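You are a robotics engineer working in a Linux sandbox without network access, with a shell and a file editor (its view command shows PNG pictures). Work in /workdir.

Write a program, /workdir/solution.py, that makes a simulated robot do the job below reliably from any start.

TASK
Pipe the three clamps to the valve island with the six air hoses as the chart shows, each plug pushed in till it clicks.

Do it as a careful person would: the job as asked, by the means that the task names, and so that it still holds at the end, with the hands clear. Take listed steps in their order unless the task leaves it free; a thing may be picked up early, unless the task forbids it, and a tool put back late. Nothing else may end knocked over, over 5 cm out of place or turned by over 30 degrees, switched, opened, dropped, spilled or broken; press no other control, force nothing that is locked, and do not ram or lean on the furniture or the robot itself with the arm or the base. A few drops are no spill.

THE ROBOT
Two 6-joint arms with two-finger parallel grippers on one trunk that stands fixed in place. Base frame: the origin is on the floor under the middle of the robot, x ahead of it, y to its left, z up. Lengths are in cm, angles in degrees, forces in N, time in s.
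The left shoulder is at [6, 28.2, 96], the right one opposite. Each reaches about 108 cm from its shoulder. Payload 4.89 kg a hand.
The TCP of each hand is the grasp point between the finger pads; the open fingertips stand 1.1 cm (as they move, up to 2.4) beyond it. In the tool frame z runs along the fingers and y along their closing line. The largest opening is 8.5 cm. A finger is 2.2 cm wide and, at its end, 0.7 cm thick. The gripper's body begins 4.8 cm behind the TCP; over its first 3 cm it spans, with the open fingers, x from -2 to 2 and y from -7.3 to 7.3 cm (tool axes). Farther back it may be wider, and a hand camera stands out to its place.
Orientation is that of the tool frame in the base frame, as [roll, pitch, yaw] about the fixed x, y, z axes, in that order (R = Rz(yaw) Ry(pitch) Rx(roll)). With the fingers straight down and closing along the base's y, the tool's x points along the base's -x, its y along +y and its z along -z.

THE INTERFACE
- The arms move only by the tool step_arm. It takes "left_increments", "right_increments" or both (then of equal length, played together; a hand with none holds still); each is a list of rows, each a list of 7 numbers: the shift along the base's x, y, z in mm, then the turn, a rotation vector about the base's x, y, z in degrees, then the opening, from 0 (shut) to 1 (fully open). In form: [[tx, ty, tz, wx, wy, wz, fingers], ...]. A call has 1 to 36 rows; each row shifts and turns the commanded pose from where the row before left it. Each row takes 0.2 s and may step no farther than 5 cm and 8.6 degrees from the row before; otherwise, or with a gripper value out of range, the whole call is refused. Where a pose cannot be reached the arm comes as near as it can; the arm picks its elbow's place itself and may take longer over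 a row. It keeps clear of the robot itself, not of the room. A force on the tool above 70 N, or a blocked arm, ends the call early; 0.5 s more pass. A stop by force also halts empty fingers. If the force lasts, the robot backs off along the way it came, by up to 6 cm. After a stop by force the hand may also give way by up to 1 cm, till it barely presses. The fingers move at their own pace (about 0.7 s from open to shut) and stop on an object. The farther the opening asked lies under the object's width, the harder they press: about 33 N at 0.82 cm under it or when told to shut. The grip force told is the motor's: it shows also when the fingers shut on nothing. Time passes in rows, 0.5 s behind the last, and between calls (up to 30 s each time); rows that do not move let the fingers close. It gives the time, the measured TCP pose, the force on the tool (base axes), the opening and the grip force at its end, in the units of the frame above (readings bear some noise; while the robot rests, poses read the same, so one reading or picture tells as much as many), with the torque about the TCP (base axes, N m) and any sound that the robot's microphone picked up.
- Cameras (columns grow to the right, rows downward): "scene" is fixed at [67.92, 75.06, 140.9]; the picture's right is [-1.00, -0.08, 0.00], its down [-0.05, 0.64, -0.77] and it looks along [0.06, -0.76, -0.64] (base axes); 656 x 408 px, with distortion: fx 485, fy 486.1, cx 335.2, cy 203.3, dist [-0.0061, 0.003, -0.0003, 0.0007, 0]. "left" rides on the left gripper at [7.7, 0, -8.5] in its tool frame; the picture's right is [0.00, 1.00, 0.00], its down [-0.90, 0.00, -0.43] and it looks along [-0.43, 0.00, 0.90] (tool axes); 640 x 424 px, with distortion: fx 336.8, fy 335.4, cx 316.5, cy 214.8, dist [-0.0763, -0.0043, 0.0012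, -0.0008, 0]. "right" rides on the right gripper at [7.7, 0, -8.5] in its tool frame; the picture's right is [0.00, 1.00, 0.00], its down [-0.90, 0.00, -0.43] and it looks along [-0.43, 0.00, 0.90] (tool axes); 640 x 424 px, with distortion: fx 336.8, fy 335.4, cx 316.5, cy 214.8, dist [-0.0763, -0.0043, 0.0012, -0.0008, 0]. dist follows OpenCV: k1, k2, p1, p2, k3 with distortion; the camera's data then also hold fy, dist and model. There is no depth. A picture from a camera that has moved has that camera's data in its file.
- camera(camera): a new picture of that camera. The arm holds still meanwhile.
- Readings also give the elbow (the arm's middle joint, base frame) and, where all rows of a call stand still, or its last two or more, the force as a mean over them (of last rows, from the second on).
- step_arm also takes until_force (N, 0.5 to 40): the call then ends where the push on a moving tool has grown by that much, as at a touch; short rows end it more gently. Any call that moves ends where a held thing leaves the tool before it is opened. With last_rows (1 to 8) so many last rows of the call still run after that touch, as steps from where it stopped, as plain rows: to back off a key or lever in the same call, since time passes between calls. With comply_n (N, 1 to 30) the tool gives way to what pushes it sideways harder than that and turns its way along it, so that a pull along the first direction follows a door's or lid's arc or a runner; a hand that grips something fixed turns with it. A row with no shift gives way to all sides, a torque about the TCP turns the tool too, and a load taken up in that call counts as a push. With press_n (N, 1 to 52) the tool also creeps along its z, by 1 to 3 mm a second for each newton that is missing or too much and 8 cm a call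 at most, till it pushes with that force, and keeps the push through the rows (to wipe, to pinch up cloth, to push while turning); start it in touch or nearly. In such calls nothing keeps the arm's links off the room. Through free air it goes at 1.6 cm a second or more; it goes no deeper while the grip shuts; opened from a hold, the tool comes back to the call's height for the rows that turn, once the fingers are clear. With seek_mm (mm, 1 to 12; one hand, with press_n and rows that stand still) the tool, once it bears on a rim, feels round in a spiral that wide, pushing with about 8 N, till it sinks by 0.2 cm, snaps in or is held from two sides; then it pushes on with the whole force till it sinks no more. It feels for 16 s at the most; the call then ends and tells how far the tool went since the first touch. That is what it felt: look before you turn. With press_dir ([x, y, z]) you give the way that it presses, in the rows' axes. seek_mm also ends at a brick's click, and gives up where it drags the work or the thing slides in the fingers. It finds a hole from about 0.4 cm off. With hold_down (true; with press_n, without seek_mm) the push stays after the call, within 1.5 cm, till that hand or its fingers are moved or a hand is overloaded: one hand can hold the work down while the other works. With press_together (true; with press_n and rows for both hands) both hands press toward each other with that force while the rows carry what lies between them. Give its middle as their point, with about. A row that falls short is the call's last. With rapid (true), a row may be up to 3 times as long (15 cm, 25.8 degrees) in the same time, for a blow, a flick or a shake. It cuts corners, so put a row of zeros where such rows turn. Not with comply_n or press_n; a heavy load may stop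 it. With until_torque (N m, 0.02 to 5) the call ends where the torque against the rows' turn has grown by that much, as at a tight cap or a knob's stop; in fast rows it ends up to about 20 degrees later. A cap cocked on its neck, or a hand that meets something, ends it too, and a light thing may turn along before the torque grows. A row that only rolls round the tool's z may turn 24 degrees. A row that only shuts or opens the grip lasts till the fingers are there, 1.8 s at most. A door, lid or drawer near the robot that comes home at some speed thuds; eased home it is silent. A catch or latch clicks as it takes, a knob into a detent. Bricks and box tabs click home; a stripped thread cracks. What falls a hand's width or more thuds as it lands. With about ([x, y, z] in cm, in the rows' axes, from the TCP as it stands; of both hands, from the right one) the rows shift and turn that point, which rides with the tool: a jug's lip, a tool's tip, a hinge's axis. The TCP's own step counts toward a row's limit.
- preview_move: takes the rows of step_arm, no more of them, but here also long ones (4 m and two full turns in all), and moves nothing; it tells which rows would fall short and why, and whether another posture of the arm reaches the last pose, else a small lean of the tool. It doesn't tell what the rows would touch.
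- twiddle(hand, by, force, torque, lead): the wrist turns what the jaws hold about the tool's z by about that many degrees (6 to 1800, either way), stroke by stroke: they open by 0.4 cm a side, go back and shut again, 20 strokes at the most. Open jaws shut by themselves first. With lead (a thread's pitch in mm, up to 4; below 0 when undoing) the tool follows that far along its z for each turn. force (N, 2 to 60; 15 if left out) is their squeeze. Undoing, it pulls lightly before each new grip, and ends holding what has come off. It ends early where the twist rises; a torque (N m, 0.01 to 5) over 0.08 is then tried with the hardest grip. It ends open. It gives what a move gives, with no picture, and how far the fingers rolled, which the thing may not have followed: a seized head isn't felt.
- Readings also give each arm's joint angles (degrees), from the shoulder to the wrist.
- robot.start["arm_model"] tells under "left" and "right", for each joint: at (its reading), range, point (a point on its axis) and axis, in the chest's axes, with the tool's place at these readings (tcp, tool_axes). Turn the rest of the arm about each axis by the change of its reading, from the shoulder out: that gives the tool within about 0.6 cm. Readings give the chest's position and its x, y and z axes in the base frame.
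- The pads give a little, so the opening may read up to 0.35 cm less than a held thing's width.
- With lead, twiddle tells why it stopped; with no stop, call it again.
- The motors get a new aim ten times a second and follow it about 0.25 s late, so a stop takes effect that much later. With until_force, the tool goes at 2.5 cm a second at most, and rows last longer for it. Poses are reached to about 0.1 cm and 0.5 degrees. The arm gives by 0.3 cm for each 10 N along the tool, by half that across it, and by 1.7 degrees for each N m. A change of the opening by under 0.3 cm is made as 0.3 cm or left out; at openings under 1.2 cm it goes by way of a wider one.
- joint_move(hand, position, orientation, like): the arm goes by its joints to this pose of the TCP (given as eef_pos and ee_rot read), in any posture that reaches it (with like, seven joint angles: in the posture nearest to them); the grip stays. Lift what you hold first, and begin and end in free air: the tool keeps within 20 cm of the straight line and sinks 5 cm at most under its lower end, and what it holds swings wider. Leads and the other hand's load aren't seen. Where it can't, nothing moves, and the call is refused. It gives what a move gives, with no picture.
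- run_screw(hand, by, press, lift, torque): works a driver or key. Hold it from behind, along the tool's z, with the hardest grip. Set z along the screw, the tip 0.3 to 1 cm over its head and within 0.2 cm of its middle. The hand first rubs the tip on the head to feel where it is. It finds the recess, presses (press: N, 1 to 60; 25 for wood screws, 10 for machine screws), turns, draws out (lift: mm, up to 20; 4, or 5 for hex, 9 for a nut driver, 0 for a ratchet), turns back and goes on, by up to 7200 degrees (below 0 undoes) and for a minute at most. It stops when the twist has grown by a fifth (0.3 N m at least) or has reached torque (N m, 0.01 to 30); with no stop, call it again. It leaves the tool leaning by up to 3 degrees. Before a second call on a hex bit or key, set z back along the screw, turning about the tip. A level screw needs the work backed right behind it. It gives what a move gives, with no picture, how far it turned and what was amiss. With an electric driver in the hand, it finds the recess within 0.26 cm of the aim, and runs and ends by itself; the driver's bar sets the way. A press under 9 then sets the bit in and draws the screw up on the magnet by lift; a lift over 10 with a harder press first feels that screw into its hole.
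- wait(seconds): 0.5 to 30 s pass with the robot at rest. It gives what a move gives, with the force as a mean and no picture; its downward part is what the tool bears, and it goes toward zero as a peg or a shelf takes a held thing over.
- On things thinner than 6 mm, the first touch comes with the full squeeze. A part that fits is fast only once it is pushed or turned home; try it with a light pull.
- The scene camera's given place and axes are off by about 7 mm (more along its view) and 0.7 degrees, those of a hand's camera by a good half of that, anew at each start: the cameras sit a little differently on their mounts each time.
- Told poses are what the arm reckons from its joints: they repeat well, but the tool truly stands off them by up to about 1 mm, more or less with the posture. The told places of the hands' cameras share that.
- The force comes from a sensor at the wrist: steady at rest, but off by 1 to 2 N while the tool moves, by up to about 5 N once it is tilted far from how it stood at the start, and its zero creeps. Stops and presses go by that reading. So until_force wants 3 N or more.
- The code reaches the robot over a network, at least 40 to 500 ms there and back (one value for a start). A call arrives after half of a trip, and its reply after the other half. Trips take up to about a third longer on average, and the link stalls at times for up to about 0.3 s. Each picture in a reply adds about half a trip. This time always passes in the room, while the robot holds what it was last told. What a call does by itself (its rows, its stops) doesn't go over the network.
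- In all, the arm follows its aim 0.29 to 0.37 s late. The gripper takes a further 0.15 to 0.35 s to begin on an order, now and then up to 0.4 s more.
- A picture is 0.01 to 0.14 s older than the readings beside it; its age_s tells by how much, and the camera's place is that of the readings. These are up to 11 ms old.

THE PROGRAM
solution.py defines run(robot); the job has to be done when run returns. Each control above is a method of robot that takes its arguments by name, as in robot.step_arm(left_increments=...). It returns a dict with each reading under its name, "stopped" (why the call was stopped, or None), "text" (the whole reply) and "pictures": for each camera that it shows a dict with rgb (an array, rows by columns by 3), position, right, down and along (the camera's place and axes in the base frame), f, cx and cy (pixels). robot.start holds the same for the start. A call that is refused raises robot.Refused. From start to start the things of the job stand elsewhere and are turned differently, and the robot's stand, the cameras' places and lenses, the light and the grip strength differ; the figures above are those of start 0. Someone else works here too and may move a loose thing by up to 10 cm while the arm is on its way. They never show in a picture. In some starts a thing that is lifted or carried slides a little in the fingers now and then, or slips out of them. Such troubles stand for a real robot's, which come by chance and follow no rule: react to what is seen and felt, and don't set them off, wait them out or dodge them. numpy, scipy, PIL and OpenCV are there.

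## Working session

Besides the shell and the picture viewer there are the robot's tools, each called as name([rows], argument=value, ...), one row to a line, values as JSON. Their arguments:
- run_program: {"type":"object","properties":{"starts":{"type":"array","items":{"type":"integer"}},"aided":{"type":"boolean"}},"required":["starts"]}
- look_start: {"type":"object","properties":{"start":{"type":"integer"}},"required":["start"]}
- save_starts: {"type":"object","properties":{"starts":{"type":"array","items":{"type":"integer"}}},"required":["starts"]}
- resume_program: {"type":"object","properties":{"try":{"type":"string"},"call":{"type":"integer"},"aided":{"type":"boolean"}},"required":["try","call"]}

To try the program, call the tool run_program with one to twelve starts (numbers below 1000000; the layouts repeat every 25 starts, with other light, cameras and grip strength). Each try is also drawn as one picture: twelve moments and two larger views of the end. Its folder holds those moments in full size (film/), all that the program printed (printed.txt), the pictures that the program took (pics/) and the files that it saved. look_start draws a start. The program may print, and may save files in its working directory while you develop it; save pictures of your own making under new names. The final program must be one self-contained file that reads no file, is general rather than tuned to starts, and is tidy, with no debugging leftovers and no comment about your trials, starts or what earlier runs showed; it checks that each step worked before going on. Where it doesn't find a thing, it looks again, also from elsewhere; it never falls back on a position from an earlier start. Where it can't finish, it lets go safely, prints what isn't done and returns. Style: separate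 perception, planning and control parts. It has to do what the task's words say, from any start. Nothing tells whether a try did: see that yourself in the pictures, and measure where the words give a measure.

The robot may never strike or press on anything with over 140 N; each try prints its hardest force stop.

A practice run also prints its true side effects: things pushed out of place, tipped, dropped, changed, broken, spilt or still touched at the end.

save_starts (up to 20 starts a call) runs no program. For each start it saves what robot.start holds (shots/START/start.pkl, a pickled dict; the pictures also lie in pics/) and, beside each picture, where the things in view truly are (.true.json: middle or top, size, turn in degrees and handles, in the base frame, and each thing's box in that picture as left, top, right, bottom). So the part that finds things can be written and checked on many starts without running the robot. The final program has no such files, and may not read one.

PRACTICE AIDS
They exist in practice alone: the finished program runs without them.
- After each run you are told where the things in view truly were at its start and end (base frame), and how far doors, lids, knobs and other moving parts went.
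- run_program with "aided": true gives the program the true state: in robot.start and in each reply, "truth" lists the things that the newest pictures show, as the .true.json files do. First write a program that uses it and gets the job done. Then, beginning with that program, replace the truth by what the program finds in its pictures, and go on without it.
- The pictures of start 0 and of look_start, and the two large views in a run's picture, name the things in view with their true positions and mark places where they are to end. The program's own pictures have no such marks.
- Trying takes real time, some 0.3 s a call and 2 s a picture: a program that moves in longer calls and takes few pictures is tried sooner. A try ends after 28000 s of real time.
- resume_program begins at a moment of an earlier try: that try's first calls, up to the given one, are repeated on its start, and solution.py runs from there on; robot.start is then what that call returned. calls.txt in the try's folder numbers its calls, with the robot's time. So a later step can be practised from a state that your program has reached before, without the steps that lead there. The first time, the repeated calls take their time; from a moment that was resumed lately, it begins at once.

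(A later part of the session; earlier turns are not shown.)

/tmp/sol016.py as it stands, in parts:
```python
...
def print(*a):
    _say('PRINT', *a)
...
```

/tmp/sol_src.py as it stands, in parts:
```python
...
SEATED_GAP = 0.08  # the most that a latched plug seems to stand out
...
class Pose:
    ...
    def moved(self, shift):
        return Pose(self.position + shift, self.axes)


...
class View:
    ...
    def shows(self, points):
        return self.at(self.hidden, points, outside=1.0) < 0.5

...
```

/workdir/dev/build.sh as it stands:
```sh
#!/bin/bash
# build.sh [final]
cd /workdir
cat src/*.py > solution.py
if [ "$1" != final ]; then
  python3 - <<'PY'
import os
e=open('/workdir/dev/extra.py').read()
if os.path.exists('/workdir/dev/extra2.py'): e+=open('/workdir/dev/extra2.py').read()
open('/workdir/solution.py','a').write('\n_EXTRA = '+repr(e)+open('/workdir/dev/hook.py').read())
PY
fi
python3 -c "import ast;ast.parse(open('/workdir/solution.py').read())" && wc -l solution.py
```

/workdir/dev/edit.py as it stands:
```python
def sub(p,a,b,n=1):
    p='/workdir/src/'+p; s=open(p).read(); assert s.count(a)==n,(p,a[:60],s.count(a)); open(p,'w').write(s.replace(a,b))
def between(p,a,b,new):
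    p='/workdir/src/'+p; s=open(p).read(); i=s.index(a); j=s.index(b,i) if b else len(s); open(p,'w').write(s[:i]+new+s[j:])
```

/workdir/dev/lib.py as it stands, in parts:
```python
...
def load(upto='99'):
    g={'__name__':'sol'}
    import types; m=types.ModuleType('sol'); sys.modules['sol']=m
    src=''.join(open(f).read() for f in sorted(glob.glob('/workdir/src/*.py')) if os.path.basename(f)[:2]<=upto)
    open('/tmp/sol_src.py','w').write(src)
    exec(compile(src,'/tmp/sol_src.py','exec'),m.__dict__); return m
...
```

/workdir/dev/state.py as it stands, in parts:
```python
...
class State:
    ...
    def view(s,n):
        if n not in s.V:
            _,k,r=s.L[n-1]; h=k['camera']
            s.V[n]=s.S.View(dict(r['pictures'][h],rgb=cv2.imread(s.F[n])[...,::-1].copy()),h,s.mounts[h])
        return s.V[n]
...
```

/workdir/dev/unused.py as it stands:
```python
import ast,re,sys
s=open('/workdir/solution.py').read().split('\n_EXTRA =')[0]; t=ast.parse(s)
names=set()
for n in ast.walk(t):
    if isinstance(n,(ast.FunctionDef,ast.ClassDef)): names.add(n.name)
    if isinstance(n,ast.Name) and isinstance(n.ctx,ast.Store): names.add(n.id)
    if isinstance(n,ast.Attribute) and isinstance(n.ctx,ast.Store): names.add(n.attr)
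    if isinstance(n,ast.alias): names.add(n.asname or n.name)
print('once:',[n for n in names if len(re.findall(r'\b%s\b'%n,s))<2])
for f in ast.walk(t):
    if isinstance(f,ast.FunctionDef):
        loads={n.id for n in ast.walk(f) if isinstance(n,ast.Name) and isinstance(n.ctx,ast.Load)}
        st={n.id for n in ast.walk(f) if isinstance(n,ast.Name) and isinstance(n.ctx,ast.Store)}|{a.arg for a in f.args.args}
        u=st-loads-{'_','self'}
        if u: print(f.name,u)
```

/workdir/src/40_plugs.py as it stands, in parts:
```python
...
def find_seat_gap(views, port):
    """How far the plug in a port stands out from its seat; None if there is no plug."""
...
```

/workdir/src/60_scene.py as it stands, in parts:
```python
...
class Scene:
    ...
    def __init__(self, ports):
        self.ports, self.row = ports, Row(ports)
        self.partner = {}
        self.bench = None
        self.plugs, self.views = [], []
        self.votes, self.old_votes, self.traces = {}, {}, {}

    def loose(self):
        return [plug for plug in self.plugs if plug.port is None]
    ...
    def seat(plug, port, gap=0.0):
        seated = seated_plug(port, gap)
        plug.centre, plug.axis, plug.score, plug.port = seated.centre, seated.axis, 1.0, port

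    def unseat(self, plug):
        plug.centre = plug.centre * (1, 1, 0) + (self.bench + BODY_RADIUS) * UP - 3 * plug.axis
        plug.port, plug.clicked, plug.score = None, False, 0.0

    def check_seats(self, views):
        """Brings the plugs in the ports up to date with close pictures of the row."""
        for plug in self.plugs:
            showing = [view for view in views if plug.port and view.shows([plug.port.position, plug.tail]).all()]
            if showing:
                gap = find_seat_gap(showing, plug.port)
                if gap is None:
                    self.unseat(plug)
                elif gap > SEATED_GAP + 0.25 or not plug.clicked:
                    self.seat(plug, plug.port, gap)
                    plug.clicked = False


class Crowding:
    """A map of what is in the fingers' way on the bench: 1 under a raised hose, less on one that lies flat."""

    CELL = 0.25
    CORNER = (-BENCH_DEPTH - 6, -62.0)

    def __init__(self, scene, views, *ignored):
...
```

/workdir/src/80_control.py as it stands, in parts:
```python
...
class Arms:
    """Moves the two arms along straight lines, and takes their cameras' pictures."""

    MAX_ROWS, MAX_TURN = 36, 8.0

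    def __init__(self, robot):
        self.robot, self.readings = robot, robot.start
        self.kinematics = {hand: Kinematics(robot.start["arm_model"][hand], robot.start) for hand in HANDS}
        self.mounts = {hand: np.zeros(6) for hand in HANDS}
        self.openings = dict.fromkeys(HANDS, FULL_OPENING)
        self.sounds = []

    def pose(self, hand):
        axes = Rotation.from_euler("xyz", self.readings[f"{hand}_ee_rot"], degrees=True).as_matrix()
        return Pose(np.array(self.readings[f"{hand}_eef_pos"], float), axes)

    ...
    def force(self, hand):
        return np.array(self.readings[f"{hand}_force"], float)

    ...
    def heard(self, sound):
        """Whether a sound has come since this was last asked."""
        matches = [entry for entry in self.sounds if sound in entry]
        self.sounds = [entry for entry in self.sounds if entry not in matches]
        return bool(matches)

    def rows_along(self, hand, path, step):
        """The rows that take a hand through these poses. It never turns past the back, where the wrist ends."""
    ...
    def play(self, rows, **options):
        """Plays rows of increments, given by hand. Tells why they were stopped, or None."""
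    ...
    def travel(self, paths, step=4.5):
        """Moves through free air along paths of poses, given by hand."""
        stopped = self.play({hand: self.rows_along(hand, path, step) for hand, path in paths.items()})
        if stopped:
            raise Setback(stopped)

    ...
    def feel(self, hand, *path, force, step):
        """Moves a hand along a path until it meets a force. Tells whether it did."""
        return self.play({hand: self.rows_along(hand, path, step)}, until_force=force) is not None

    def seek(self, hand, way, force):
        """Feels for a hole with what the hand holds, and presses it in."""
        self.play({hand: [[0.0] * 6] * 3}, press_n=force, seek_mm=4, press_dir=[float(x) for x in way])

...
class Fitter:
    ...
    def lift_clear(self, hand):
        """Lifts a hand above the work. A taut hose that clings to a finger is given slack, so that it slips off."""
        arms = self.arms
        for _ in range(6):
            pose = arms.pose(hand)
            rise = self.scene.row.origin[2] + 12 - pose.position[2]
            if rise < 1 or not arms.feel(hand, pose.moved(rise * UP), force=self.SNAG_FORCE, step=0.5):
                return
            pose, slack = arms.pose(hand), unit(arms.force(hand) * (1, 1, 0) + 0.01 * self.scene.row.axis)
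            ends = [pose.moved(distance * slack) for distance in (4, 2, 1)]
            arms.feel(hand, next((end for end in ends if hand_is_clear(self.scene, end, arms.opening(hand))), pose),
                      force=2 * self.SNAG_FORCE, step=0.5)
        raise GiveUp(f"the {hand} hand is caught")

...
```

View /workdir/runs/027_start141/film.png

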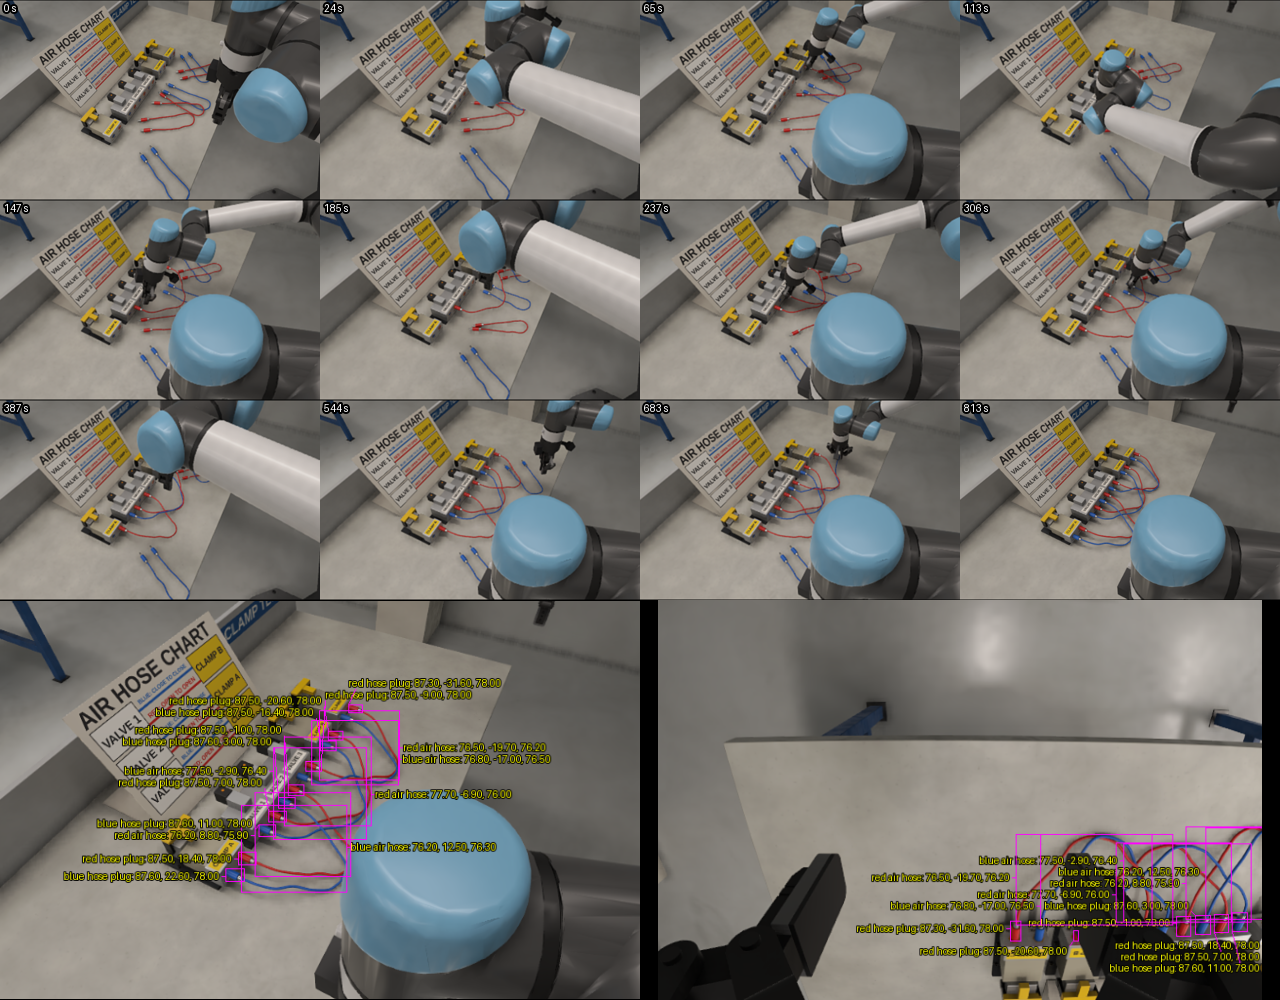

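```bash
cd /workdir; cat > /tmp/p.py <<'E'
import pickle,glob,numpy as np
np.set_printoptions(suppress=True,precision=2,linewidth=200)
rows=[]
for d in sorted(glob.glob('runs/02[37]_*')):
    st,log=pickle.load(open(d+'/log.pkl','rb'))
    for i,(n,k,r) in enumerate(log):
        if n=='step_arm' and k.get('until_force')==30:
            h='left' if 'left_increments' in k else 'right'
            prev=next(x[2] for x in log[i-1::-1] if x[0]=='step_arm'); nxt=next(x[2] for x in log[i+1:] if x[0]=='step_arm')
            inc=np.array(k[h+'_increments'])[:,0]/10; c=np.cumsum(inc)
            p0=prev[h+'_eef_pos'][0]
            rows.append((d[5:],i+1,c.max(),c[-1],r[h+'_eef_pos'][0]-p0,r[h+'_force'][0],prev[h+'_force'][0],nxt[h+'_eef_pos'][0]-r[h+'_eef_pos'][0],r.get('heard'),bool(r['stopped'])))
F=np.array([r[5] for r in rows]); print(len(rows),np.percentile(F,[0,5,25,50,75,95,100]))
print('stopped',sum(r[9] for r in rows))
for r in rows:
    if r[5]>0.5 or r[5]<-9 or not r[8]: print('%s #%d max%.2f end%.2f moved%.2f F%.1f (before %.1f) next%.2f %s %s'%r)
print()
for r in rows[:10]: print('%s #%d max%.2f end%.2f moved%.2f F%.1f (before %.1f) next%.2f %s %s'%r)
st,log=pickle.load(open('runs/027_start141/log.pkl','rb'))
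print(log[177][2]['text'][:900])
E
python3 /tmp/p.py
```

```text
303 [-17.2  -10.29  -6.7   -4.5   -2.9    0.98   9.5 ]
stopped 2
023_start105 #187 max1.48 end0.88 moved0.86 F-14.6 (before -11.2) next0.63 None False
023_start105 #188 max1.12 end0.02 moved0.63 F5.5 (before -14.6) next0.00 snap False
023_start111 #180 max1.33 end0.73 moved0.73 F-10.3 (before -6.6) next-0.01 snap False
023_start111 #210 max1.30 end0.70 moved0.69 F-10.4 (before -6.6) next0.00 snap False
023_start114 #99 max1.30 end0.70 moved0.71 F-11.0 (before -5.9) next0.00 snap False
023_start114 #126 max1.33 end0.73 moved0.68 F-9.4 (before -9.2) next0.00 snap False
023_start114 #141 max1.34 end0.74 moved0.70 F-10.4 (before -7.5) next0.00 snap False
023_start114 #160 max1.31 end0.71 moved0.68 F-9.6 (before -4.2) next0.00 snap False
023_start114 #237 max1.32 end0.72 moved0.66 F-10.2 (before -7.0) next0.00 snap False
023_start114 #254 max1.33 end0.73 moved0.68 F-9.8 (before -5.6) next-0.01 snap False
023_start120 #140 max1.19 end0.59 moved0.77 F1.6 (before -2.4) next0.00 snap False
023_start120 #156 max0.73 end0.13 moved0.08 F-3.5 (before -1.0) next0.37 None False
023_start120 #157 max1.15 end0.05 moved0.37 F7.1 (before -3.5) next0.01 snap False
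023_start120 #174 max1.34 end0.74 moved0.54 F-12.6 (before -4.2) next0.71 None False
023_start120 #175 max1.30 end0.20 moved0.71 F0.7 (before -12.6) next0.00 snap False
023_start121 #48 max1.36 end0.76 moved0.75 F-9.8 (before -5.9) next0.00 snap False
023_start121 #93 max1.26 end0.66 moved0.65 F-9.8 (before -6.9) next0.00 snap False
023_start121 #153 max1.33 end0.73 moved0.70 F-11.5 (before -6.2) next-0.01 snap False
023_start121 #183 max1.28 end0.68 moved0.66 F-10.6 (before -7.7) next-0.01 snap False
023_start123 #115 max1.29 end0.69 moved0.68 F-10.5 (before -3.5) next-0.01 snap False
023_start123 #145 max1.29 end0.69 moved0.68 F-10.0 (before -5.8) next-0.01 snap False
023_start123 #177 max1.39 end0.79 moved0.54 F1.6 (before -8.0) next0.05 None True
023_start123 #178 max1.35 end0.25 moved0.05 F-3.0 (before 1.6) next0.07 None True
023_start123 #238 max1.33 end0.73 moved0.66 F-12.9 (before -5.9) next-0.01 snap False
027_start124 #97 max1.37 end0.77 moved0.70 F-14.1 (before -5.5) next0.48 None False
027_start129 #40 max1.22 end0.62 moved0.77 F0.7 (before -3.1) next0.06 snap False
027_start129 #101 max1.25 end0.65 moved0.84 F1.9 (before -2.2) next-0.05 snap False
027_start134 #109 max1.32 end0.72 moved0.72 F-9.4 (before -2.6) next-0.01 snap False
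027_start134 #224 max1.23 end0.63 moved0.83 F0.7 (before -2.7) next-0.03 snap False
027_start138 #33 max1.22 end0.62 moved0.79 F1.8 (before -2.1) next0.00 snap False
027_start138 #48 max1.22 end0.62 moved0.78 F0.8 (before -2.6) next0.02 snap False
027_start138 #154 max1.28 end0.68 moved0.39 F-10.5 (before 0.8) next0.81 None False
027_start138 #155 max1.39 end0.29 moved0.81 F5.2 (before -10.5) next0.00 None False
027_start138 #165 max1.39 end0.79 moved0.54 F-11.1 (before 1.2) next0.59 None False
027_start138 #166 max1.35 end0.25 moved0.59 F1.0 (before -11.1) next-0.02 None False
027_start138 #191 max1.20 end0.60 moved0.81 F1.0 (before -2.2) next-0.02 snap False
027_start138 #207 max0.87 end0.27 moved0.50 F2.9 (before -1.1) next-0.16 snap False
027_start139 #41 max1.39 end0.79 moved0.58 F-17.2 (before -8.7) next0.92 None False
027_start139 #42 max1.31 end0.21 moved0.92 F2.2 (before -17.2) next0.00 None False
027_start139 #52 max0.86 end0.26 moved0.48 F3.4 (before -1.3) next0.00 snap False
027_start139 #69 max0.87 end0.27 moved0.14 F-7.2 (before -1.6) next0.59 None False
027_start139 #70 max1.23 end0.13 moved0.59 F7.3 (before -7.2) next0.00 snap False
027_start139 #100 max1.30 end0.70 moved0.71 F-10.4 (before -5.9) next0.00 snap False
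027_start139 #144 max1.34 end0.74 moved0.70 F-10.0 (before -6.1) next0.00 snap False
027_start141 #33 max1.29 end0.69 moved0.64 F-13.5 (before -7.2) next0.00 snap False
027_start141 #177 max1.19 end0.59 moved0.45 F-6.2 (before -1.0) next0.71 None False
027_start141 #178 max1.24 end0.14 moved0.71 F9.5 (before -6.2) next-0.01 snap False
027_start141 #227 max1.30 end0.70 moved1.10 F2.9 (before -4.9) next0.00 snap False
027_start143 #48 max1.29 end0.69 moved0.69 F-9.7 (before -5.0) next0.00 snap False
027_start148 #113 max1.34 end0.74 moved0.69 F-9.4 (before -5.1) next0.00 snap False
027_start148 #212 max0.68 end0.08 moved0.12 F-3.4 (before -1.4) next0.35 None False
027_start148 #213 max1.06 end-0.04 moved0.35 F8.3 (before -3.4) next0.00 snap False

023_start100 #33 max1.23 end0.63 moved0.69 F-1.9 (before -2.3) next0.12 snap False
023_start100 #48 max1.21 end0.61 moved0.70 F-4.8 (before -3.9) next-0.01 snap False
023_start100 #64 max1.30 end0.70 moved0.77 F-4.2 (before -1.6) next0.01 snap False
023_start100 #79 max1.23 end0.63 moved0.69 F-4.4 (before -2.9) next0.00 snap False
023_start100 #96 max1.42 end0.82 moved0.99 F-8.1 (before -8.0) next0.00 snap False
023_start100 #111 max1.23 end0.63 moved0.73 F-3.5 (before -1.5) next0.00 snap False
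023_start100 #126 max1.23 end0.63 moved0.74 F-2.6 (before -2.6) next0.06 snap False
023_start100 #141 max1.26 end0.66 moved0.70 F-3.7 (before -1.9) next0.00 snap False
023_start100 #156 max1.22 end0.62 moved0.71 F-4.2 (before -5.1) next0.00 snap False
023_start100 #171 max1.30 end0.70 moved0.80 F-4.2 (before -2.5) next0.08 snap False
time: 506.0
left_eef_pos: [52.16, 41.81, 107.97]
left_ee_rot: [179.8, 0.3, -179.6]
left_force: [0.2, 0.5, 0.0]
left_wrist_torque: [-0.07, 0.0, 0.01]
left_opening: 8.52
left_finger_force: 0.1
left_joint angles: [-16.6, -6.4, 0.0, 105.3, 99.2, 90.1, -16.2]
left_elbow: [1.7, 40.01, 138.2]
right_eef_pos: [86.09, -31.62, 79.93]
right_ee_rot: [-179.9, 23.6, -179.7]
right_force: [9.5, -2.3, -3.4]
right_wrist_torque: [-0.1, -0.07, -0.11]
right_opening: 1.48
right_finger_force: 36.0
right_joint angles: [-2.5, 48.0, 0.0, 84.1, 155.7, 88.9, -2.6]
right_elbow: [37.58, -42.7, 124.4]
right joints allow a turn about the tool's z of: [170.0, -170.0]
chest position: [0.04, 0.0, 95.99]
chest axes: [[1.0, 0.0, -0.0003], [0.0, 1.0, 0.0001], [0.0003, -0.0001, 1.0]]
heard: snap
```

```bash
cd /workdir; python3 dev/brief.py -a '02[37]_*' | grep -E "^=====|seats" | cut -c1-150; python3 dev/brief.py -a '027_start13[89]' | cut -c1-220
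```

```text
===== 023_start100  chart ok bench 74.01 real 1131 cpu 27 calls 207
#206 seats g-0.10 g-0.12 g-0.09 g-0.09 g-0.09 g-0.14 g-0.10 g-0.12 g-0.07 g-0.11 g-0.11 g-0.16 !! DONE 
===== 023_start101  chart ok bench 74.01 real 1130 cpu 29 calls 216
#215 seats g-0.11 g-0.15 g-0.10 g-0.13 g-0.12 g-0.14 g-0.09 g-0.15 g-0.12 g-0.13 g-0.19 g-0.15 !! DONE 
===== 023_start104  chart ok bench 73.96 real 2006 cpu 93 calls 450
#449 seats g-0.07 g-0.07 g-0.04 g-0.05 g-0.08 g-0.04 g-0.06 g-0.09 g-0.07 g-0.07 g-0.04 g-0.10 !! DONE 
===== 023_start105  chart ok bench 73.89 real 1127 cpu 26 calls 220
#219 seats g-0.04 g-0.07 g-0.11 g-0.12 g-0.04 g-0.05 g-0.08 g-0.05 g-0.01 g-0.08 g-0.14 g-0.07 !! DONE 
===== 023_start111  chart ok bench 74.04 real 1136 cpu 24 calls 216
#215 seats g-0.14 g-0.09 g-0.08 g-0.16 g-0.08 g-0.09 g-0.07 g-0.12 g-0.17 g-0.07 g-0.12 g-0.12 !! DONE 
===== 023_start112  chart ok bench 74.00 real 1194 cpu 27 calls 231
#230 seats g-0.08 g-0.09 g-0.09 g-0.09 g-0.11 g-0.08 g-0.06 g-0.12 g-0.09 g-0.09 g-0.09 g-0.10 !! DONE 
===== 023_start114  chart ok bench 74.07 real 1377 cpu 35 calls 260
#259 seats g-0.09 g-0.08 g-0.11 g-0.14 g-0.08 g-0.04 g-0.04 g-0.09 g-0.13 g-0.08 g-0.07 g-0.09 !! DONE 
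===== 023_start115  chart ok bench 73.90 real 1263 cpu 27 calls 229
#228 seats g-0.10 g-0.10 g-0.12 g-0.09 g-0.08 g-0.16 g-0.10 g-0.11 g-0.10 g-0.15 g-0.08 g-0.10 !! DONE 
===== 023_start118  chart ok bench 74.06 real 1501 cpu 32 calls 276
#275 seats g-0.13 g-0.15 g-0.09 g-0.09 g-0.12 g-0.09 g-0.12 g-0.17 g-0.12 g-0.11 g-0.12 g-0.11 !! DONE 
===== 023_start120  chart ok bench 73.86 real 1130 cpu 23 calls 211
#210 seats g-0.08 g-0.08 g-0.08 g-0.09 g-0.08 g-0.07 g-0.08 g-0.11 g-0.10 g-0.11 g-0.12 g-0.09 !! DONE 
===== 023_start121  chart ok bench 74.01 real 1170 cpu 29 calls 219
#218 seats g-0.09 g-0.07 g-0.09 g-0.17 g-0.15 g-0.09 g-0.05 g-0.10 g-0.11 g-0.08 g-0.10 g-0.18 !! DONE 
===== 023_start123  chart ok bench 74.02 real 1331 cpu 30 calls 244
#183 seats g-0.11 g0.43 g-0.08 g-0.09 g-0.13 g-0.10 g-0.16 g-0.12 g-0.10 g-0.17 
#243 seats g-0.10 g-0.14 g-0.09 g-0.09 g-0.14 g-0.09 g-0.16 g-0.14 g-0.11 g-0.12 g-0.12 g-0.15 !! DONE 
===== 027_start124  chart ok bench 73.98 real 1310 cpu 29 calls 246
#245 seats g-0.11 g-0.17 g-0.10 g-0.15 g-0.10 g-0.12 g-0.14 g-0.12 g-0.14 g-0.12 g-0.18 g-0.14 !! DONE 
===== 027_start127  chart ok bench 73.98 real 1214 cpu 28 calls 223
#222 seats g-0.06 g-0.07 g-0.09 g-0.08 g-0.07 g-0.09 g-0.07 g-0.08 g-0.09 g-0.09 g-0.11 g-0.09 !! DONE 
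===== 027_start129  chart ok bench 73.91 real 1393 cpu 30 calls 234
#233 seats g-0.10 g-0.05 g-0.16 g-0.08 g-0.15 g-0.11 g-0.12 g-0.10 g-0.11 g-0.07 g-0.18 g-0.07 !! DONE 
===== 027_start131  chart ok bench 73.99 real 1132 cpu 26 calls 207
#206 seats g-0.12 g-0.16 g-0.11 g-0.11 g-0.14 g-0.11 g-0.11 g-0.14 g-0.13 g-0.17 g-0.13 g-0.14 !! DONE 
===== 027_start134  chart ok bench 73.90 real 1160 cpu 28 calls 230
#229 seats g-0.13 g-0.13 g-0.14 g-0.08 g-0.12 g-0.11 g-0.12 g-0.13 g-0.13 g-0.18 g-0.14 g-0.14 !! DONE 
===== 027_start135  chart ok bench 74.00 real 1252 cpu 29 calls 216
#215 seats g-0.10 g-0.11 g-0.08 g-0.07 g-0.06 g-0.09 g-0.12 g-0.08 g-0.11 g-0.08 g-0.14 g-0.09 !! DONE 
===== 027_start138  chart ok bench 73.86 real 1381 cpu 31 calls 262
#149 seats g-0.13 g0.69 g-0.09 g-0.11 g-0.07 g-0.15 g-0.10 
#160 seats g-0.09 g0.76 g-0.07 g-0.09 g-0.05 g-0.12 g-0.08 
#171 seats g-0.07 g0.58 g-0.07 g-0.09 g-0.05 g-0.10 g-0.10 
#261 seats g-0.10 g-0.12 g-0.00 g-0.06 g-0.06 g-0.01 g-0.08 g-0.09 g-0.06 g-0.07 g-0.13 g-0.09 !! DONE 
===== 027_start139  chart ok bench 73.95 real 1335 cpu 30 calls 249
#47 seats g0.21 
#248 seats g-0.05 g-0.06 g-0.08 g-0.06 g-0.09 g-0.08 g-0.10 g-0.11 g-0.10 g-0.08 g-0.10 g-0.10 !! DONE 
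===== 027_start141  chart ok bench 73.99 real 1498 cpu 38 calls 278
#277 seats g-0.10 g-0.09 g-0.09 g-0.12 g-0.11 g-0.08 g0.04 g-0.09 g-0.12 g-0.10 g-0.12 g-0.11 !! DONE 
===== 027_start143  chart ok bench 73.91 real 1280 cpu 29 calls 232
#231 seats g-0.05 g-0.05 g-0.11 g-0.10 g-0.11 g-0.15 g-0.11 g-0.17 g-0.12 g-0.12 g-0.15 g-0.10 !! DONE 
===== 027_start147  chart ok bench 73.92 real 1198 cpu 27 calls 217
#216 seats g-0.09 g-0.07 g-0.11 g-0.10 g-0.11 g-0.11 g-0.12 g-0.13 g-0.10 g-0.10 g-0.12 g-0.12 !! DONE 
===== 027_start148  chart ok bench 73.92 real 1303 cpu 28 calls 234
#233 seats g-0.02 g-0.06 g-0.04 g-0.04 g-0.05 g-0.02 g-0.06 g-0.03 g-0.06 g-0.06 g-0.06 g-0.02 !! DONE 
===== 027_start138  chart ok bench 73.86 real 1381 cpu 31 calls 262
#23 8 r(-9.9,1.2,h-20) 9 c0.00 r15 o2.7 z2.75 held p1 s0.92 0.15,0.07,0.02 room0.77 SNAP 
#38 6 r(-6.5,5.1,h46) 3 c0.00 l15 o2.7 z2.75 held p0 s0.92 0.06,0.04,0.01 room0.66 SNAP 
#53 4 b(-8.2,24.5,h32) 4 c0.00 l15 o2.7 z2.75 held p-0 s0.96 0.06,-0.01,-0.01 room0.67 SNAP 
#68 0 b(-11.8,29.5,h61) 0 c0.00 l15 o2.7 z2.75 held p1 s0.88 0.05,0.02,0.01 room0.66 SNAP 
#83 11 r(-6.0,9.6,h6) 5 c4.94 haul0.64 HAUL@(-15,9)by(-14,-4) l0 o1.3 z2.45 
#95 10 r(-15.0,13.6,h6) 1 c0.40 l0 o2.5 z2.50 SLIDE3.4/1.0 held p-0 s0.83 -0.04,-0.01,-0.01 ok0.9 held p0 s0.96 -0.00,0.02,-0.01 room0.96 SNAP 
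#113 11 r(-18.9,1.1,h-83) 5 c0.00 r15 o2.7 z2.75 BACK1.2 held p1 s0.83 0.00,0.06,0.00 room0.62 SNAP 
#129 2 b(-11.2,-8.2,h-7) 8 c0.38 r0 o2.5 z2.50 SLIDE3.4/1.0 GUARD held p-1 s0.79 0.01,0.02,-0.01 REGRIP-0.7 GUARD held p-0 s0.88 -0.02,0.01,-0.01 room-0.30 
#149 seats g-0.13 g0.69 g-0.09 g-0.11 g-0.07 g-0.15 g-0.10 
#149 2 PRESS 8 r15 o2.6 z6.09 NOSNAP NOSNAP NOCLICK 
#160 seats g-0.09 g0.76 g-0.07 g-0.09 g-0.05 g-0.12 g-0.08 
#160 2 PRESS 8 r15 o2.6 z6.09 NOSNAP NOSNAP NOCLICK 
#171 seats g-0.07 g0.58 g-0.07 g-0.09 g-0.05 g-0.10 g-0.10 
#171 2 PRESS 8 r15 o2.6 z6.09 SNAP 
#181 1 b(-7.3,-0.9,h20) 2 c0.00 l15 o2.7 z2.75 held p0 s0.83 0.10,0.01,0.01 room0.74 SNAP 
#196 3 b(-6.1,-24.0,h-23) 6 c0.00 r15 o2.7 z2.75 held p1 s0.92 0.08,0.08,0.01 room0.77 seek[1.07,0.1,-0.14] SNAP 
#212 5 b(-9.2,-23.7,h-55) 10 c0.00 r15 o2.7 z2.75 held p1 s1.00 -0.05,0.03,0.01 room0.54 SNAP 
#227 9 r(-15.9,-13.4,h-38) 11 c0.45 r0 o2.5 z2.50 SLIDE3.4/1.0 held p0 s0.75 -0.04,-0.00,0.00 ok0.8 held p0 s0.88 -0.06,0.01,0.00 room0.79 SNAP 
#245 7 r(-11.3,3.5,h57) 7 c0.05 r15 o2.7 z2.75 BACK1.1 held p-0 s0.92 0.15,0.11,0.00 room0.84 SNAP 
#261 seats g-0.10 g-0.12 g-0.00 g-0.06 g-0.06 g-0.01 g-0.08 g-0.09 g-0.06 g-0.07 g-0.13 g-0.09 !! DONE 
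===== 027_start139  chart ok bench 73.95 real 1335 cpu 30 calls 249
#23 8 r(-7.7,7.3,h-26) 9 c0.40 r0 o2.5 z2.50 SLIDE3.4/1.0 held p1 s0.96 0.04,-0.04,0.03 ok1.0 held p1 s0.88 -0.04,0.01,0.03 room0.92 seek[0.55,0.0,-0.13] held p1 s0.92 -0.04,0.00,0.02 room0.88 NOSNAP NOSNAP NOCLICK 
#47 seats g0.21 
#47 8 PRESS 9 r15 o2.6 z6.00 SNAP 
#57 10 r(-10.6,-21.3,h-93) 3 c0.07 l15 o2.7 z2.75 BACK1.7 held p-8 s0.83 0.17,0.19,0.01 room1.34 seek[0.9,0.19,0.06] NOSNAP SNAP 
#75 2 b(-3.9,27.1,h9) 4 c0.00 l15 o2.7 z2.75 held p0 s0.92 -0.06,0.13,-0.00 room0.45 SNAP 
#90 1 b(-6.5,27.6,h46) 0 c0.00 l15 o2.7 z2.75 held p0 s0.83 -0.05,0.12,-0.01 room0.57 SNAP 
#105 11 r(-6.6,14.6,h66) 5 c0.08 l15 o2.7 z2.75 held p-1 s0.88 0.01,0.17,-0.00 room1.11 SNAP 
#120 9 r(-10.3,16.8,h59) 1 c0.00 l15 o2.7 z2.75 GUARD !! a red plug has slipped out of the fingers 
#131 9 r(-10.0,16.6,h53) 1 c0.40 l0 o2.5 z2.50 SLIDE3.4/1.0 held p-0 s0.83 -0.17,0.05,-0.02 ok0.9 held p-0 s0.88 -0.08,0.15,-0.02 room0.89 SNAP 
#149 0 b(-12.9,-4.9,h-1) 2 c0.40 l0 o2.5 z2.50 SLIDE3.4/1.0 held p-0 s0.96 -0.06,0.15,-0.01 ok0.8 held p0 s0.79 -0.01,0.16,-0.00 room0.82 SNAP 
#167 3 b(-4.4,-4.3,h-33) 8 c0.00 r15 o2.7 z2.75 held p0 s0.92 -0.07,-0.01,-0.01 room0.69 SNAP 
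#182 5 b(-8.6,-25.9,h-38) 6 c0.39 r0 o2.5 z2.50 SLIDE3.4/1.0 held p0 s1.00 -0.46,0.32,-0.03 ok0.4 held p-0 s0.96 -0.52,0.01,-0.03 room0.42 SNAP 
#200 4 b(-11.3,-26.9,h-67) 10 c0.00 r15 o2.7 z2.75 held p-0 s0.92 -0.08,0.01,-0.01 room0.49 SNAP 
#215 6 r(-14.9,-13.5,h-30) 7 c0.06 l15 o2.7 z2.75 held p0 s0.92 -0.03,0.16,-0.00 room0.61 SNAP 
#230 7 r(-13.5,-19.5,h-55) 11 c0.77 r0 o2.5 z2.50 SLIDE4.9/0.0 held p0 s1.00 -0.04,0.01,-0.00 ok0.9 held p0 s0.88 -0.06,0.01,-0.01 room0.87 SNAP 
#248 seats g-0.05 g-0.06 g-0.08 g-0.06 g-0.09 g-0.08 g-0.10 g-0.11 g-0.10 g-0.08 g-0.10 g-0.10 !! DONE 
```

```bash
cd /workdir; awk '/#130 /,/#178 /' runs/027_start138/log.txt | grep -v "cam \|NOTE g\|SURVEY" | cut -c1-200; awk '/#33 /,/#53 /' runs/027_start139/log.txt | grep -v "cam \|NOTE g\|SURVEY"| cut -c1-200
```

```text
  #130 t333(4) lr n8     
  inspect b(72.38 -12.70 74.61 h-6 p-0.0 s0.88)
NOTE c0.38
  take [ 71.73 -12.64  76.36]
NOTE r0 o2.5 z2.50 SLIDE3.4/1.0
  #132 t336(2) r n6  [ 75.08 -12.98  78.78] [-180.    -0.2  174.3] F[-0.3, 0.1, 0.4] o1.00/0   
  #133 t338(2) r n9 {'until_force': 4} [ 75.07 -12.96  76.46] [-180.    -0.1  174.3] F[-0.7, -0.1, 3.1] o1.00/0   
  #134 t340(1) r n1  [ 75.07 -12.97  76.42] [-180.     0.   174.3] F[0.2, -0.8, 2.3] o2.51/0   
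  #135 t342(4) r n13 {'until_force': 6.0} [ 73.32 -12.78  76.41] [180.   -0.2 174.3] F[-2.3, 0.3, 4.0] o2.51/0  stopped in row 8 (right hand): the force on the tool changed by as much as was asked; th
  #136 t344(5) r n1  [ 73.39 -12.78  76.45] [180.   -0.2 174.3] F[-1.4, 0.5, 6.0] o1.49/39   
NOTE held p-1 s0.79 0.01,0.02,-0.01
NOTE REGRIP-0.7
  #138 t346(4) r n1  [ 73.37 -12.77  76.45] [180.   -0.2 174.3] F[-0.3, 0.1, 0.5] o2.51/0   
  #139 t348(4) r n5 {'until_force': 6.0} [ 72.87 -12.73  76.43] [180.   -0.2 174.3] F[-2.1, 0.1, 3.6] o2.51/0  stopped in row 5 (right hand): the force on the tool changed by as much as was asked; the
  #140 t350(5) r n1  [ 72.96 -12.74  76.44] [180.   -0.2 174.3] F[-0.9, -0.4, 5.3] o1.49/39   
  #141 t358(29) r n10 {'until_force': 6.0} [ 79.06 -16.4   79.61] [179.9  -0.1 179.7] F[0.1, 0.0, 0.4] o1.49/38   
NOTE held p-0 s0.88 -0.02,0.01,-0.01
  ring [-0.    0.01 -0.03]
NOTE room-0.30
  #143 t360(4) r n3  [ 80.78 -16.46  79.74] [-179.9    0.2 -179.8] F[-0.7, 0.0, 0.1] o1.49/39   
  #144 t364(12) r n17 {'until_force': 12.0} [ 82.06 -16.39  79.71] [ 180.     0.  -179.8] F[-3.8, 1.5, -2.3] o1.49/39   
  #145 t366(3) r n1  [ 82.06 -16.39  79.71] [ 180.     0.  -179.7] F[-0.4, -0.3, 0.1] o2.59/0   
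  #146 t371(4) r n21 {'until_force': 4.5} [ 82.14 -16.43  90.09] [ 180.     0.  -179.7] F[-0.5, -0.3, 0.2] o2.59/0   
  #147 t374(3) lr n10     
JOB seats
JOB 2 PRESS 8
  #150 t378(3) lr n10     
  take [ 80.52 -16.42  79.95]
NOTE r15 o2.6 z6.09
  #151 t381(2) r n8  [ 79.94 -16.51  82.24] [-179.9   15.  -179.8] F[0.8, 0.1, 1.2] o2.65/0   
  #152 t383(3) r n8 {'until_force': 4} [ 80.54 -16.36  79.91] [-179.9   15.  -179.8] F[0.5, 0.2, 1.1] o2.65/0   
  #153 t385(2) r n1  [ 80.53 -16.34  79.92] [ 180.    15.  -179.8] F[0.8, 0.8, 1.2] o1.49/39   
  #154 t390(10) r n25 {'until_force': 30.0} [ 80.92 -16.38  79.71] [-179.9   13.8 -179.8] F[-10.5, 0.6, 1.3] o1.49/39   
  #155 t398(11) r n32 {'until_force': 30.0} [ 81.73 -16.4   79.55] [-180.    14.7 -179.8] F[5.2, 3.6, -0.7] o1.49/38   
NOTE NOCLICK
  #156 t400(3) r n1  [ 81.73 -16.4   79.56] [-180.    14.6 -179.8] F[0.6, 0.8, 0.8] o2.65/0   
  #157 t404(4) r n21 {'until_force': 4.5} [ 81.56 -16.42  90.19] [-179.9   15.1 -179.8] F[0.8, 0.4, 0.8] o2.65/0   
  #158 t408(4) lr n10     
JOB seats
JOB 2 PRESS 8
  #161 t411(3) lr n10     
  take [ 80.45 -16.42  79.95]
NOTE r15 o2.6 z6.09
  #162 t413(2) r n8  [ 79.81 -16.4   82.16] [-179.9   15.1 -179.9] F[0.6, 0.5, 0.9] o2.59/0   
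  #163 t416(2) r n8 {'until_force': 4} [ 80.4  -16.44  79.97] [-179.9   15.1 -179.9] F[0.6, 0.8, 1.2] o2.59/0   
  #164 t418(2) r n1  [ 80.42 -16.37  79.97] [-179.9   15.1 -179.8] F[1.2, 2.1, 0.9] o1.49/39   
  #165 t424(12) r n26 {'until_force': 30.0} [ 80.96 -16.37  79.83] [-179.9   14.1 -179.8] F[-11.1, 0.7, 0.9] o1.49/39   
  #166 t431(10) r n31 {'until_force': 30.0} [ 81.55 -16.38  79.67] [-179.9   14.4 -179.9] F[1.0, 1.2, -0.8] o1.49/39   
NOTE NOCLICK
  #167 t432(4) r n1  [ 81.53 -16.36  79.96] [-179.7   14.9 -179.8] F[0.7, 0.4, 0.8] o2.65/0   
  #168 t437(4) r n20 {'until_force': 4.5} [ 81.55 -16.41  89.95] [-179.7   14.8 -179.8] F[0.5, 0.7, 0.7] o2.65/0   
  #169 t440(3) lr n10     
JOB seats
JOB 2 PRESS 8
  #172 t443(2) lr n10     
  take [ 80.64 -16.42  79.95]
NOTE r15 o2.6 z6.09
  #173 t446(2) r n8  [ 80.07 -16.44  82.17] [-179.8   14.9 -179.8] F[0.4, 0.4, 1.1] o2.65/0   
  #174 t448(2) r n8 {'until_force': 4} [ 80.61 -16.45  79.95] [-179.8   14.9 -179.8] F[0.5, 0.5, 1.3] o2.65/0   
  #175 t450(2) r n1  [ 80.6  -16.4   79.94] [-179.9   14.9 -179.8] F[0.0, 2.9, 1.3] o1.49/39   
  #176 t455(11) r n24 {'until_force': 30.0} [ 81.19 -16.38  79.97] [-179.8   14.4 -179.7] F[-5.6, 2.7, 1.5] o1.49/39 snap  
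  #177 t457(3) r n1  [ 81.2  -16.38  79.99] [-179.9   14.3 -179.7] F[0.5, 0.8, 1.0] o2.57/0   
  #178 t462(4) r n20 {'until_force': 4.5} [ 81.33 -16.44  89.99] [180.   14.9 180. ] F[0.6, 0.5, 0.5] o2.57/0   
NOTE held p1 s0.88 -0.04,0.01,0.03
  ring [ 0.    0.03 -0.03]
NOTE room0.92
  #34 t53(4) r n3  [ 79.57 -10.6   79.6 ] [179.8  -1.1 178.9] F[0.0, 0.1, 0.1] o1.44/33   
  #35 t56(8) r n17 {'until_force': 12.0} [ 80.01 -10.59  79.58] [179.9  -1.6 179.3] F[-0.8, 0.4, 0.3] o1.44/33  stopped in row 12 (right hand): the force on the tool changed by as much as was asked; t
  #36 t60(10) r n3 {'press_n': 12.0, 'seek_mm': 4} [ 80.52 -10.57  79.41] [179.9  -2.9 179.3] F[-0.4, 0.3, -0.1] o1.44/33  stopped in row 3 (right hand): it sank and bears again, or is held from two s
  #37 t62(8) r n5  [ 77.99 -10.63  79.69] [-179.9   -1.2  179.2] F[0.6, 0.2, 0.2] o1.44/32   
NOTE held p1 s0.92 -0.04,0.00,0.02
  ring [ 0.    0.02 -0.03]
NOTE room0.88
  #39 t63(6) r n3  [ 79.56 -10.63  79.51] [179.9  -1.8 178.7] F[-0.3, 0.0, 0.2] o1.44/33   
  #40 t68(13) r n18 {'until_force': 12.0} [ 80.79 -10.58  79.43] [179.9  -2.5 178.9] F[-8.7, 1.5, -2.8] o1.44/33   
  #41 t74(13) r n26 {'until_force': 30.0} [ 81.37 -10.57  79.43] [-179.8   -3.1  179. ] F[-17.2, -1.0, -1.8] o1.44/32   
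  #42 t80(15) r n31 {'until_force': 30.0} [ 82.29 -10.6   79.48] [-180.    -1.9  179.1] F[2.2, 2.8, -4.8] o1.44/33   
NOTE NOCLICK
  #43 t82(3) r n1  [ 82.29 -10.6   79.48] [-180.    -2.   179.1] F[-0.2, 0.2, 0.4] o2.52/0   
  #44 t87(4) r n21 {'until_force': 4.5} [ 82.16 -10.61  90.19] [-179.8   -1.5  178.6] F[0.3, -0.4, -0.1] o2.52/0   
  #45 t90(4) lr n8     
JOB seats
JOB 8 PRESS 9
  #48 t93(3) lr n8     
  take [ 80.99 -10.63  79.95]
NOTE r15 o2.6 z6.00
  #49 t96(3) r n8  [ 80.31 -10.6   82.25] [-179.9   14.9  179.9] F[-0.5, -0.5, 1.1] o2.63/0   
  #50 t98(2) r n8 {'until_force': 4} [ 80.96 -10.6   79.91] [179.7  15.1 179.3] F[-0.4, -0.6, 1.2] o2.63/0   
  #51 t100(2) r n1  [ 80.94 -10.59  79.91] [179.6  15.  179.3] F[-1.3, -0.1, 1.0] o1.48/32   
  #52 t104(8) r n19 {'until_force': 30.0} [ 81.42 -10.59  79.9 ] [179.6  15.2 179.3] F[3.4, 1.2, 1.1] o1.48/33 snap  
  #53 t106(2) r n1  [ 81.42 -10.58  79.91] [179.6  15.  179.3] F[-0.6, -0.6, 0.7] o2.56/0   
```

```bash
cd /workdir/dev && python3 - <<'E'
from edit import *
sub('80_control.py','''            pose = arms.pose(hand)
            seated = pose.moved(((home.position - pose.position) @ port.axis) * port.axis)
            arms.feel(hand, seated.moved(overshoot * port.axis), seated, force=self.PUSH, step=0.08)
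            if arms.heard("snap"):
''','''            pose = arms.pose(hand)
            stroke = (home.position - pose.position) @ port.axis + overshoot
            arms.feel(hand, pose.moved(stroke * port.axis), force=self.PUSH, step=0.08)
            arms.ease_off(hand, port.axis)
            if arms.heard("snap"):
''')
sub('80_control.py','''    def seek(self, hand, way, force):''','''    def ease_off(self, hand, way):
        """Takes back most of the push that a hand keeps up along `way`, and never so much that it pulls."""
        push = -self.force(hand) @ way
        if push > 8:
            self.travel({hand: [self.pose(hand).moved(-self.GIVE * (push - 4) * way)]}, step=0.2)

    def seek(self, hand, way, force):''')
sub('80_control.py','''    MAX_ROWS, MAX_TURN = 36, 8.0
''','''    MAX_ROWS, MAX_TURN = 36, 8.0
    GIVE = 0.025  # cm for each newton
''')
sub('60_scene.py','''        """Brings the plugs in the ports up to date with close pictures of the row."""
        for plug in self.plugs:
            showing = [view for view in views if plug.port and view.shows([plug.port.position, plug.tail]).all()]
            if showing:
                gap = find_seat_gap(showing, plug.port)
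                if gap is None:
                    self.unseat(plug)
                elif gap > SEATED_GAP + 0.25 or not plug.clicked:
                    self.seat(plug, plug.port, gap)
                    plug.clicked = False
''','''        """Brings the plugs in the ports up to date with close pictures of the row.

        One that stands out only a little farther than the others is doubted once.
        """
        gaps = {}
        for plug in self.plugs:
            showing = [view for view in views if plug.port and view.shows([plug.port.position, plug.tail]).all()]
            if showing:
                gaps[plug] = find_seat_gap(showing, plug.port)
        usual = np.median([min(gap, 0.0) for gap in gaps.values() if gap is not None] or [0.0])
        for plug, gap in gaps.items():
            if gap is None:
                self.unseat(plug)
            elif not plug.clicked or gap > usual + (0.4 if plug in self.doubted else 0.11):
                self.doubted.add(plug)
                self.seat(plug, plug.port, gap)
                plug.clicked = False
''')
sub('60_scene.py','''        self.votes, self.old_votes, self.traces = {}, {}, {}
''','''        self.votes, self.old_votes, self.traces = {}, {}, {}
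        self.doubted = set()
''')
E
cd /workdir; cat dev/extra.py | cut -c1-240; cat dev/mkresume.py
```

```text
_wrap(Fitter, 'find_ports', after=lambda r, s: _say('ports', r[0][0].position, r[0][-1].position, s.arms.mounts))
def _pp(r, v, lv, row, P):
    got = r and [P.index(r[q]) for q in P]
    _say('chart', 'ok' if got == [4, 5, 8, 9, 0, 1, 10, 11, 2, 3, 6, 7] else got)
_wrap(_G, 'read_piping', after=_pp)
_wrap(Fitter, 'measure_bench', after=lambda r, s: _say('bench %.2f' % s.scene.bench))
def _sv(r, s):
    sc = s.scene
    _say('SURVEY', ' '.join('%d%s(%.0f,%.0f,h%.0f,%.2f)' % (sc.plugs.index(p), p.colour[0], *sc.row.local(p.centre), p.heading, p.score) for p in sc.loose()),
         '||', ' '.join('%d-%d v%.0f m%.0f' % (*map(sc.plugs.index, h.plugs), sc.votes.get(frozenset(h.plugs), 0), min(h.margin, 99)) for c in COLOURS for h in sc.hoses(c)))
_wrap(Fitter, 'survey', after=_sv)
_SNAP = {}
def _adv(s):
    sc = s.scene; v, sc.views = sc.views, []
    _SNAP[len(_LOG)] = _pickle.dumps(([(p.colour, p.position, p.axis) for p in sc.ports], s.arms.mounts, sc.bench,
        [(p.colour, p.centre, p.axis, p.score, p.port and sc.ports.index(p.port), p.clicked) for p in sc.plugs]))
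    sc.views = v
    if not _LIVE: _pickle.dump(_SNAP, open('snap.pkl', 'wb'))
_wrap(Fitter, 'advance', before=_adv)
_wrap(Fitter, 'tackle', before=lambda s, j: _say('JOB', s.scene.plugs.index(j.plug), '%s(%.1f,%.1f,h%.0f)' % (j.plug.colour[0], *s.scene.row.local(j.plug.centre), j.plug.heading), s.scene.ports.index(j.port), j.port.position))
_wrap(Fitter, 'inspect', after=lambda r, s, h, p: _say('  inspect', _P(p)))
_wrap(_G, 'find_raised_plug', after=lambda r, v, p: r is p or _say('NOTE raised %.1f' % (r.centre[2] - p.centre[2])))
_wrap(_G, 'plan_grip', after=lambda r, *a: _say('NOTE', 'nogrip' if r is None else 'c%.2f' % r.cost))
_wrap(_G, 'plan_haul', after=lambda r, sc, a, v, j, f: _say('NOTE', 'nohaul' if r is None else 'haul%.2f' % r.cost))
_wrap(Fitter, 'haul', before=lambda s, g: _say('NOTE HAUL@(%.0f,%.0f)by(%.0f,%.0f)' % (*s.scene.row.local(g.pose.position), *g.shift[:2])))
_wrap(Fitter, 'take', before=lambda s, g, **k: (_say('  take', g.pose.position), _say('NOTE %s%d o%.1f z%.2f' % (g.hand[0], np.degrees(np.arccos(min(1, -g.pose.axes[2, 2]))) + 0.01, g.opening, g.pose.position[2] - s.scene.bench) + ('' if no
_wrap(Fitter, 'press_home', before=lambda s, p: _say('JOB', s.scene.plugs.index(p), 'PRESS', s.scene.ports.index(p.port)))
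_wrap(_G, 'plan_put_down', after=lambda r, sc, *a: _say('NOTE PUTDOWN(%.0f,%.0f)h%.0f' % (*sc.row.local(r.position), a[-1])))
_wrap(_G, 'plan_unhooking', before=lambda *a: _say('NOTE UNHOOK'))
_wrap(Fitter, 'click_in', after=lambda r, *a: r or _say('NOTE NOCLICK'))
_wrap(_G, 'find_held_plug', after=lambda r, v, e, t: _say('NOTE held', None if r is None else 'p%.0f s%.2f %.2f,%.2f,%.2f' % (np.degrees(np.arcsin(r.axis[2])), r.score, *(r.centre - e.centre))))
_wrap(_G, 'sight_port', after=lambda r, v, p: _say('  ring', r - p.position))
_wrap(_G, 'find_seat_gap', after=lambda r, v, p: _say('NOTE', 'g-' if r is None else 'g%.2f' % r))
_wrap(Scene, 'check_seats', before=lambda s, v: _say('JOB seats'))
_wrap(_G, 'plan_seating', after=lambda r, a, h, p: _say('NOTE room%.2f' % nose_room(h) + ('' if r else ' BADHOLD t%.0f' % tilt_of(h))))
_wrap(Scene, 'follow_hose', after=lambda r, s, p, m: _say('NOTE', 'FOLLOW(%.0f,%.0f)' % s.row.local(p.centre)))
_wrap(_G, 'plan_regrip', after=lambda r, sc, t, p, o: _say('NOTE', ('REGRIP' if r else 'ok') + '%.1f' % nose_room(in_tool(p, t))))
# mkresume.py ROUNDS RUN:CALL ... : extra2.py that makes the program go on from the advance at those calls (chosen by the robot's time)
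import sys,pickle,glob
states=[]
for a in sys.argv[2:]:
    run,call=a.split(':')
    d=glob.glob('/workdir/runs/'+run)[0]; snap=pickle.load(open(d+'/snap.pkl','rb')); k=max(c for c in snap if c<=int(call))
    st,L=pickle.load(open(d+'/log.pkl','rb')); keep={a:st[a] for a in ('arm_model','chest position','chest axes')}
    t=[r['time'] for _,_,r in L[:k] if 'time' in r][-1]
    states.append((t,keep,snap[k])); print(run,'resume at call',k,'time',t)
open('/workdir/dev/extra2.py','w').write('''
_STATES = _pickle.loads(%r)
_init = Arms.__init__
def _i(s, robot):
    global _PORTS, _BENCH, _PLUGS
    _, st, snap = min(_STATES, key=lambda e: abs(e[0] - robot.start['time']))
    _PORTS, mounts, _BENCH, _PLUGS = _pickle.loads(snap)
    robot.start = dict(robot.start, **st); _init(s, robot); s.mounts.update(mounts)
Arms.__init__ = _i
def _ports(s): return [Port(*p) for p in _PORTS], []
def _chart(s, v):
    sc = s.scene; sc.partner = {p: sc.ports[j] for p, j in zip(sc.ports, [4,5,8,9,0,1,10,11,2,3,6,7])}; sc.bench = _BENCH
    sc.plugs = [Plug(c, ce, ax, score, None if port is None else sc.ports[port], cl) for c, ce, ax, score, port, cl in _PLUGS]
Fitter.find_ports = _ports; Fitter.read_chart = _chart; Fitter.measure_bench = lambda s: None
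Fitter.MAX_ROUNDS = %d
''' % (pickle.dumps(states), int(sys.argv[1])))
```

```bash
cd /workdir/dev && python3 - <<'E'
from edit import *
sub('80_control.py','''            self.travel({hand: [self.pose(hand).moved(-self.GIVE * (push - 4) * way)]}, step=0.2)
''','''            self.play({hand: self.rows_along(hand, [self.pose(hand).moved(-self.GIVE * (push - 4) * way)], 0.2)})
''')
E
cd /workdir; awk 'length>120{print FILENAME": "FNR}' src/*.py; python3 dev/unused.py; dev/build.sh
```

```text
once: ['run']
2135 solution.py
```

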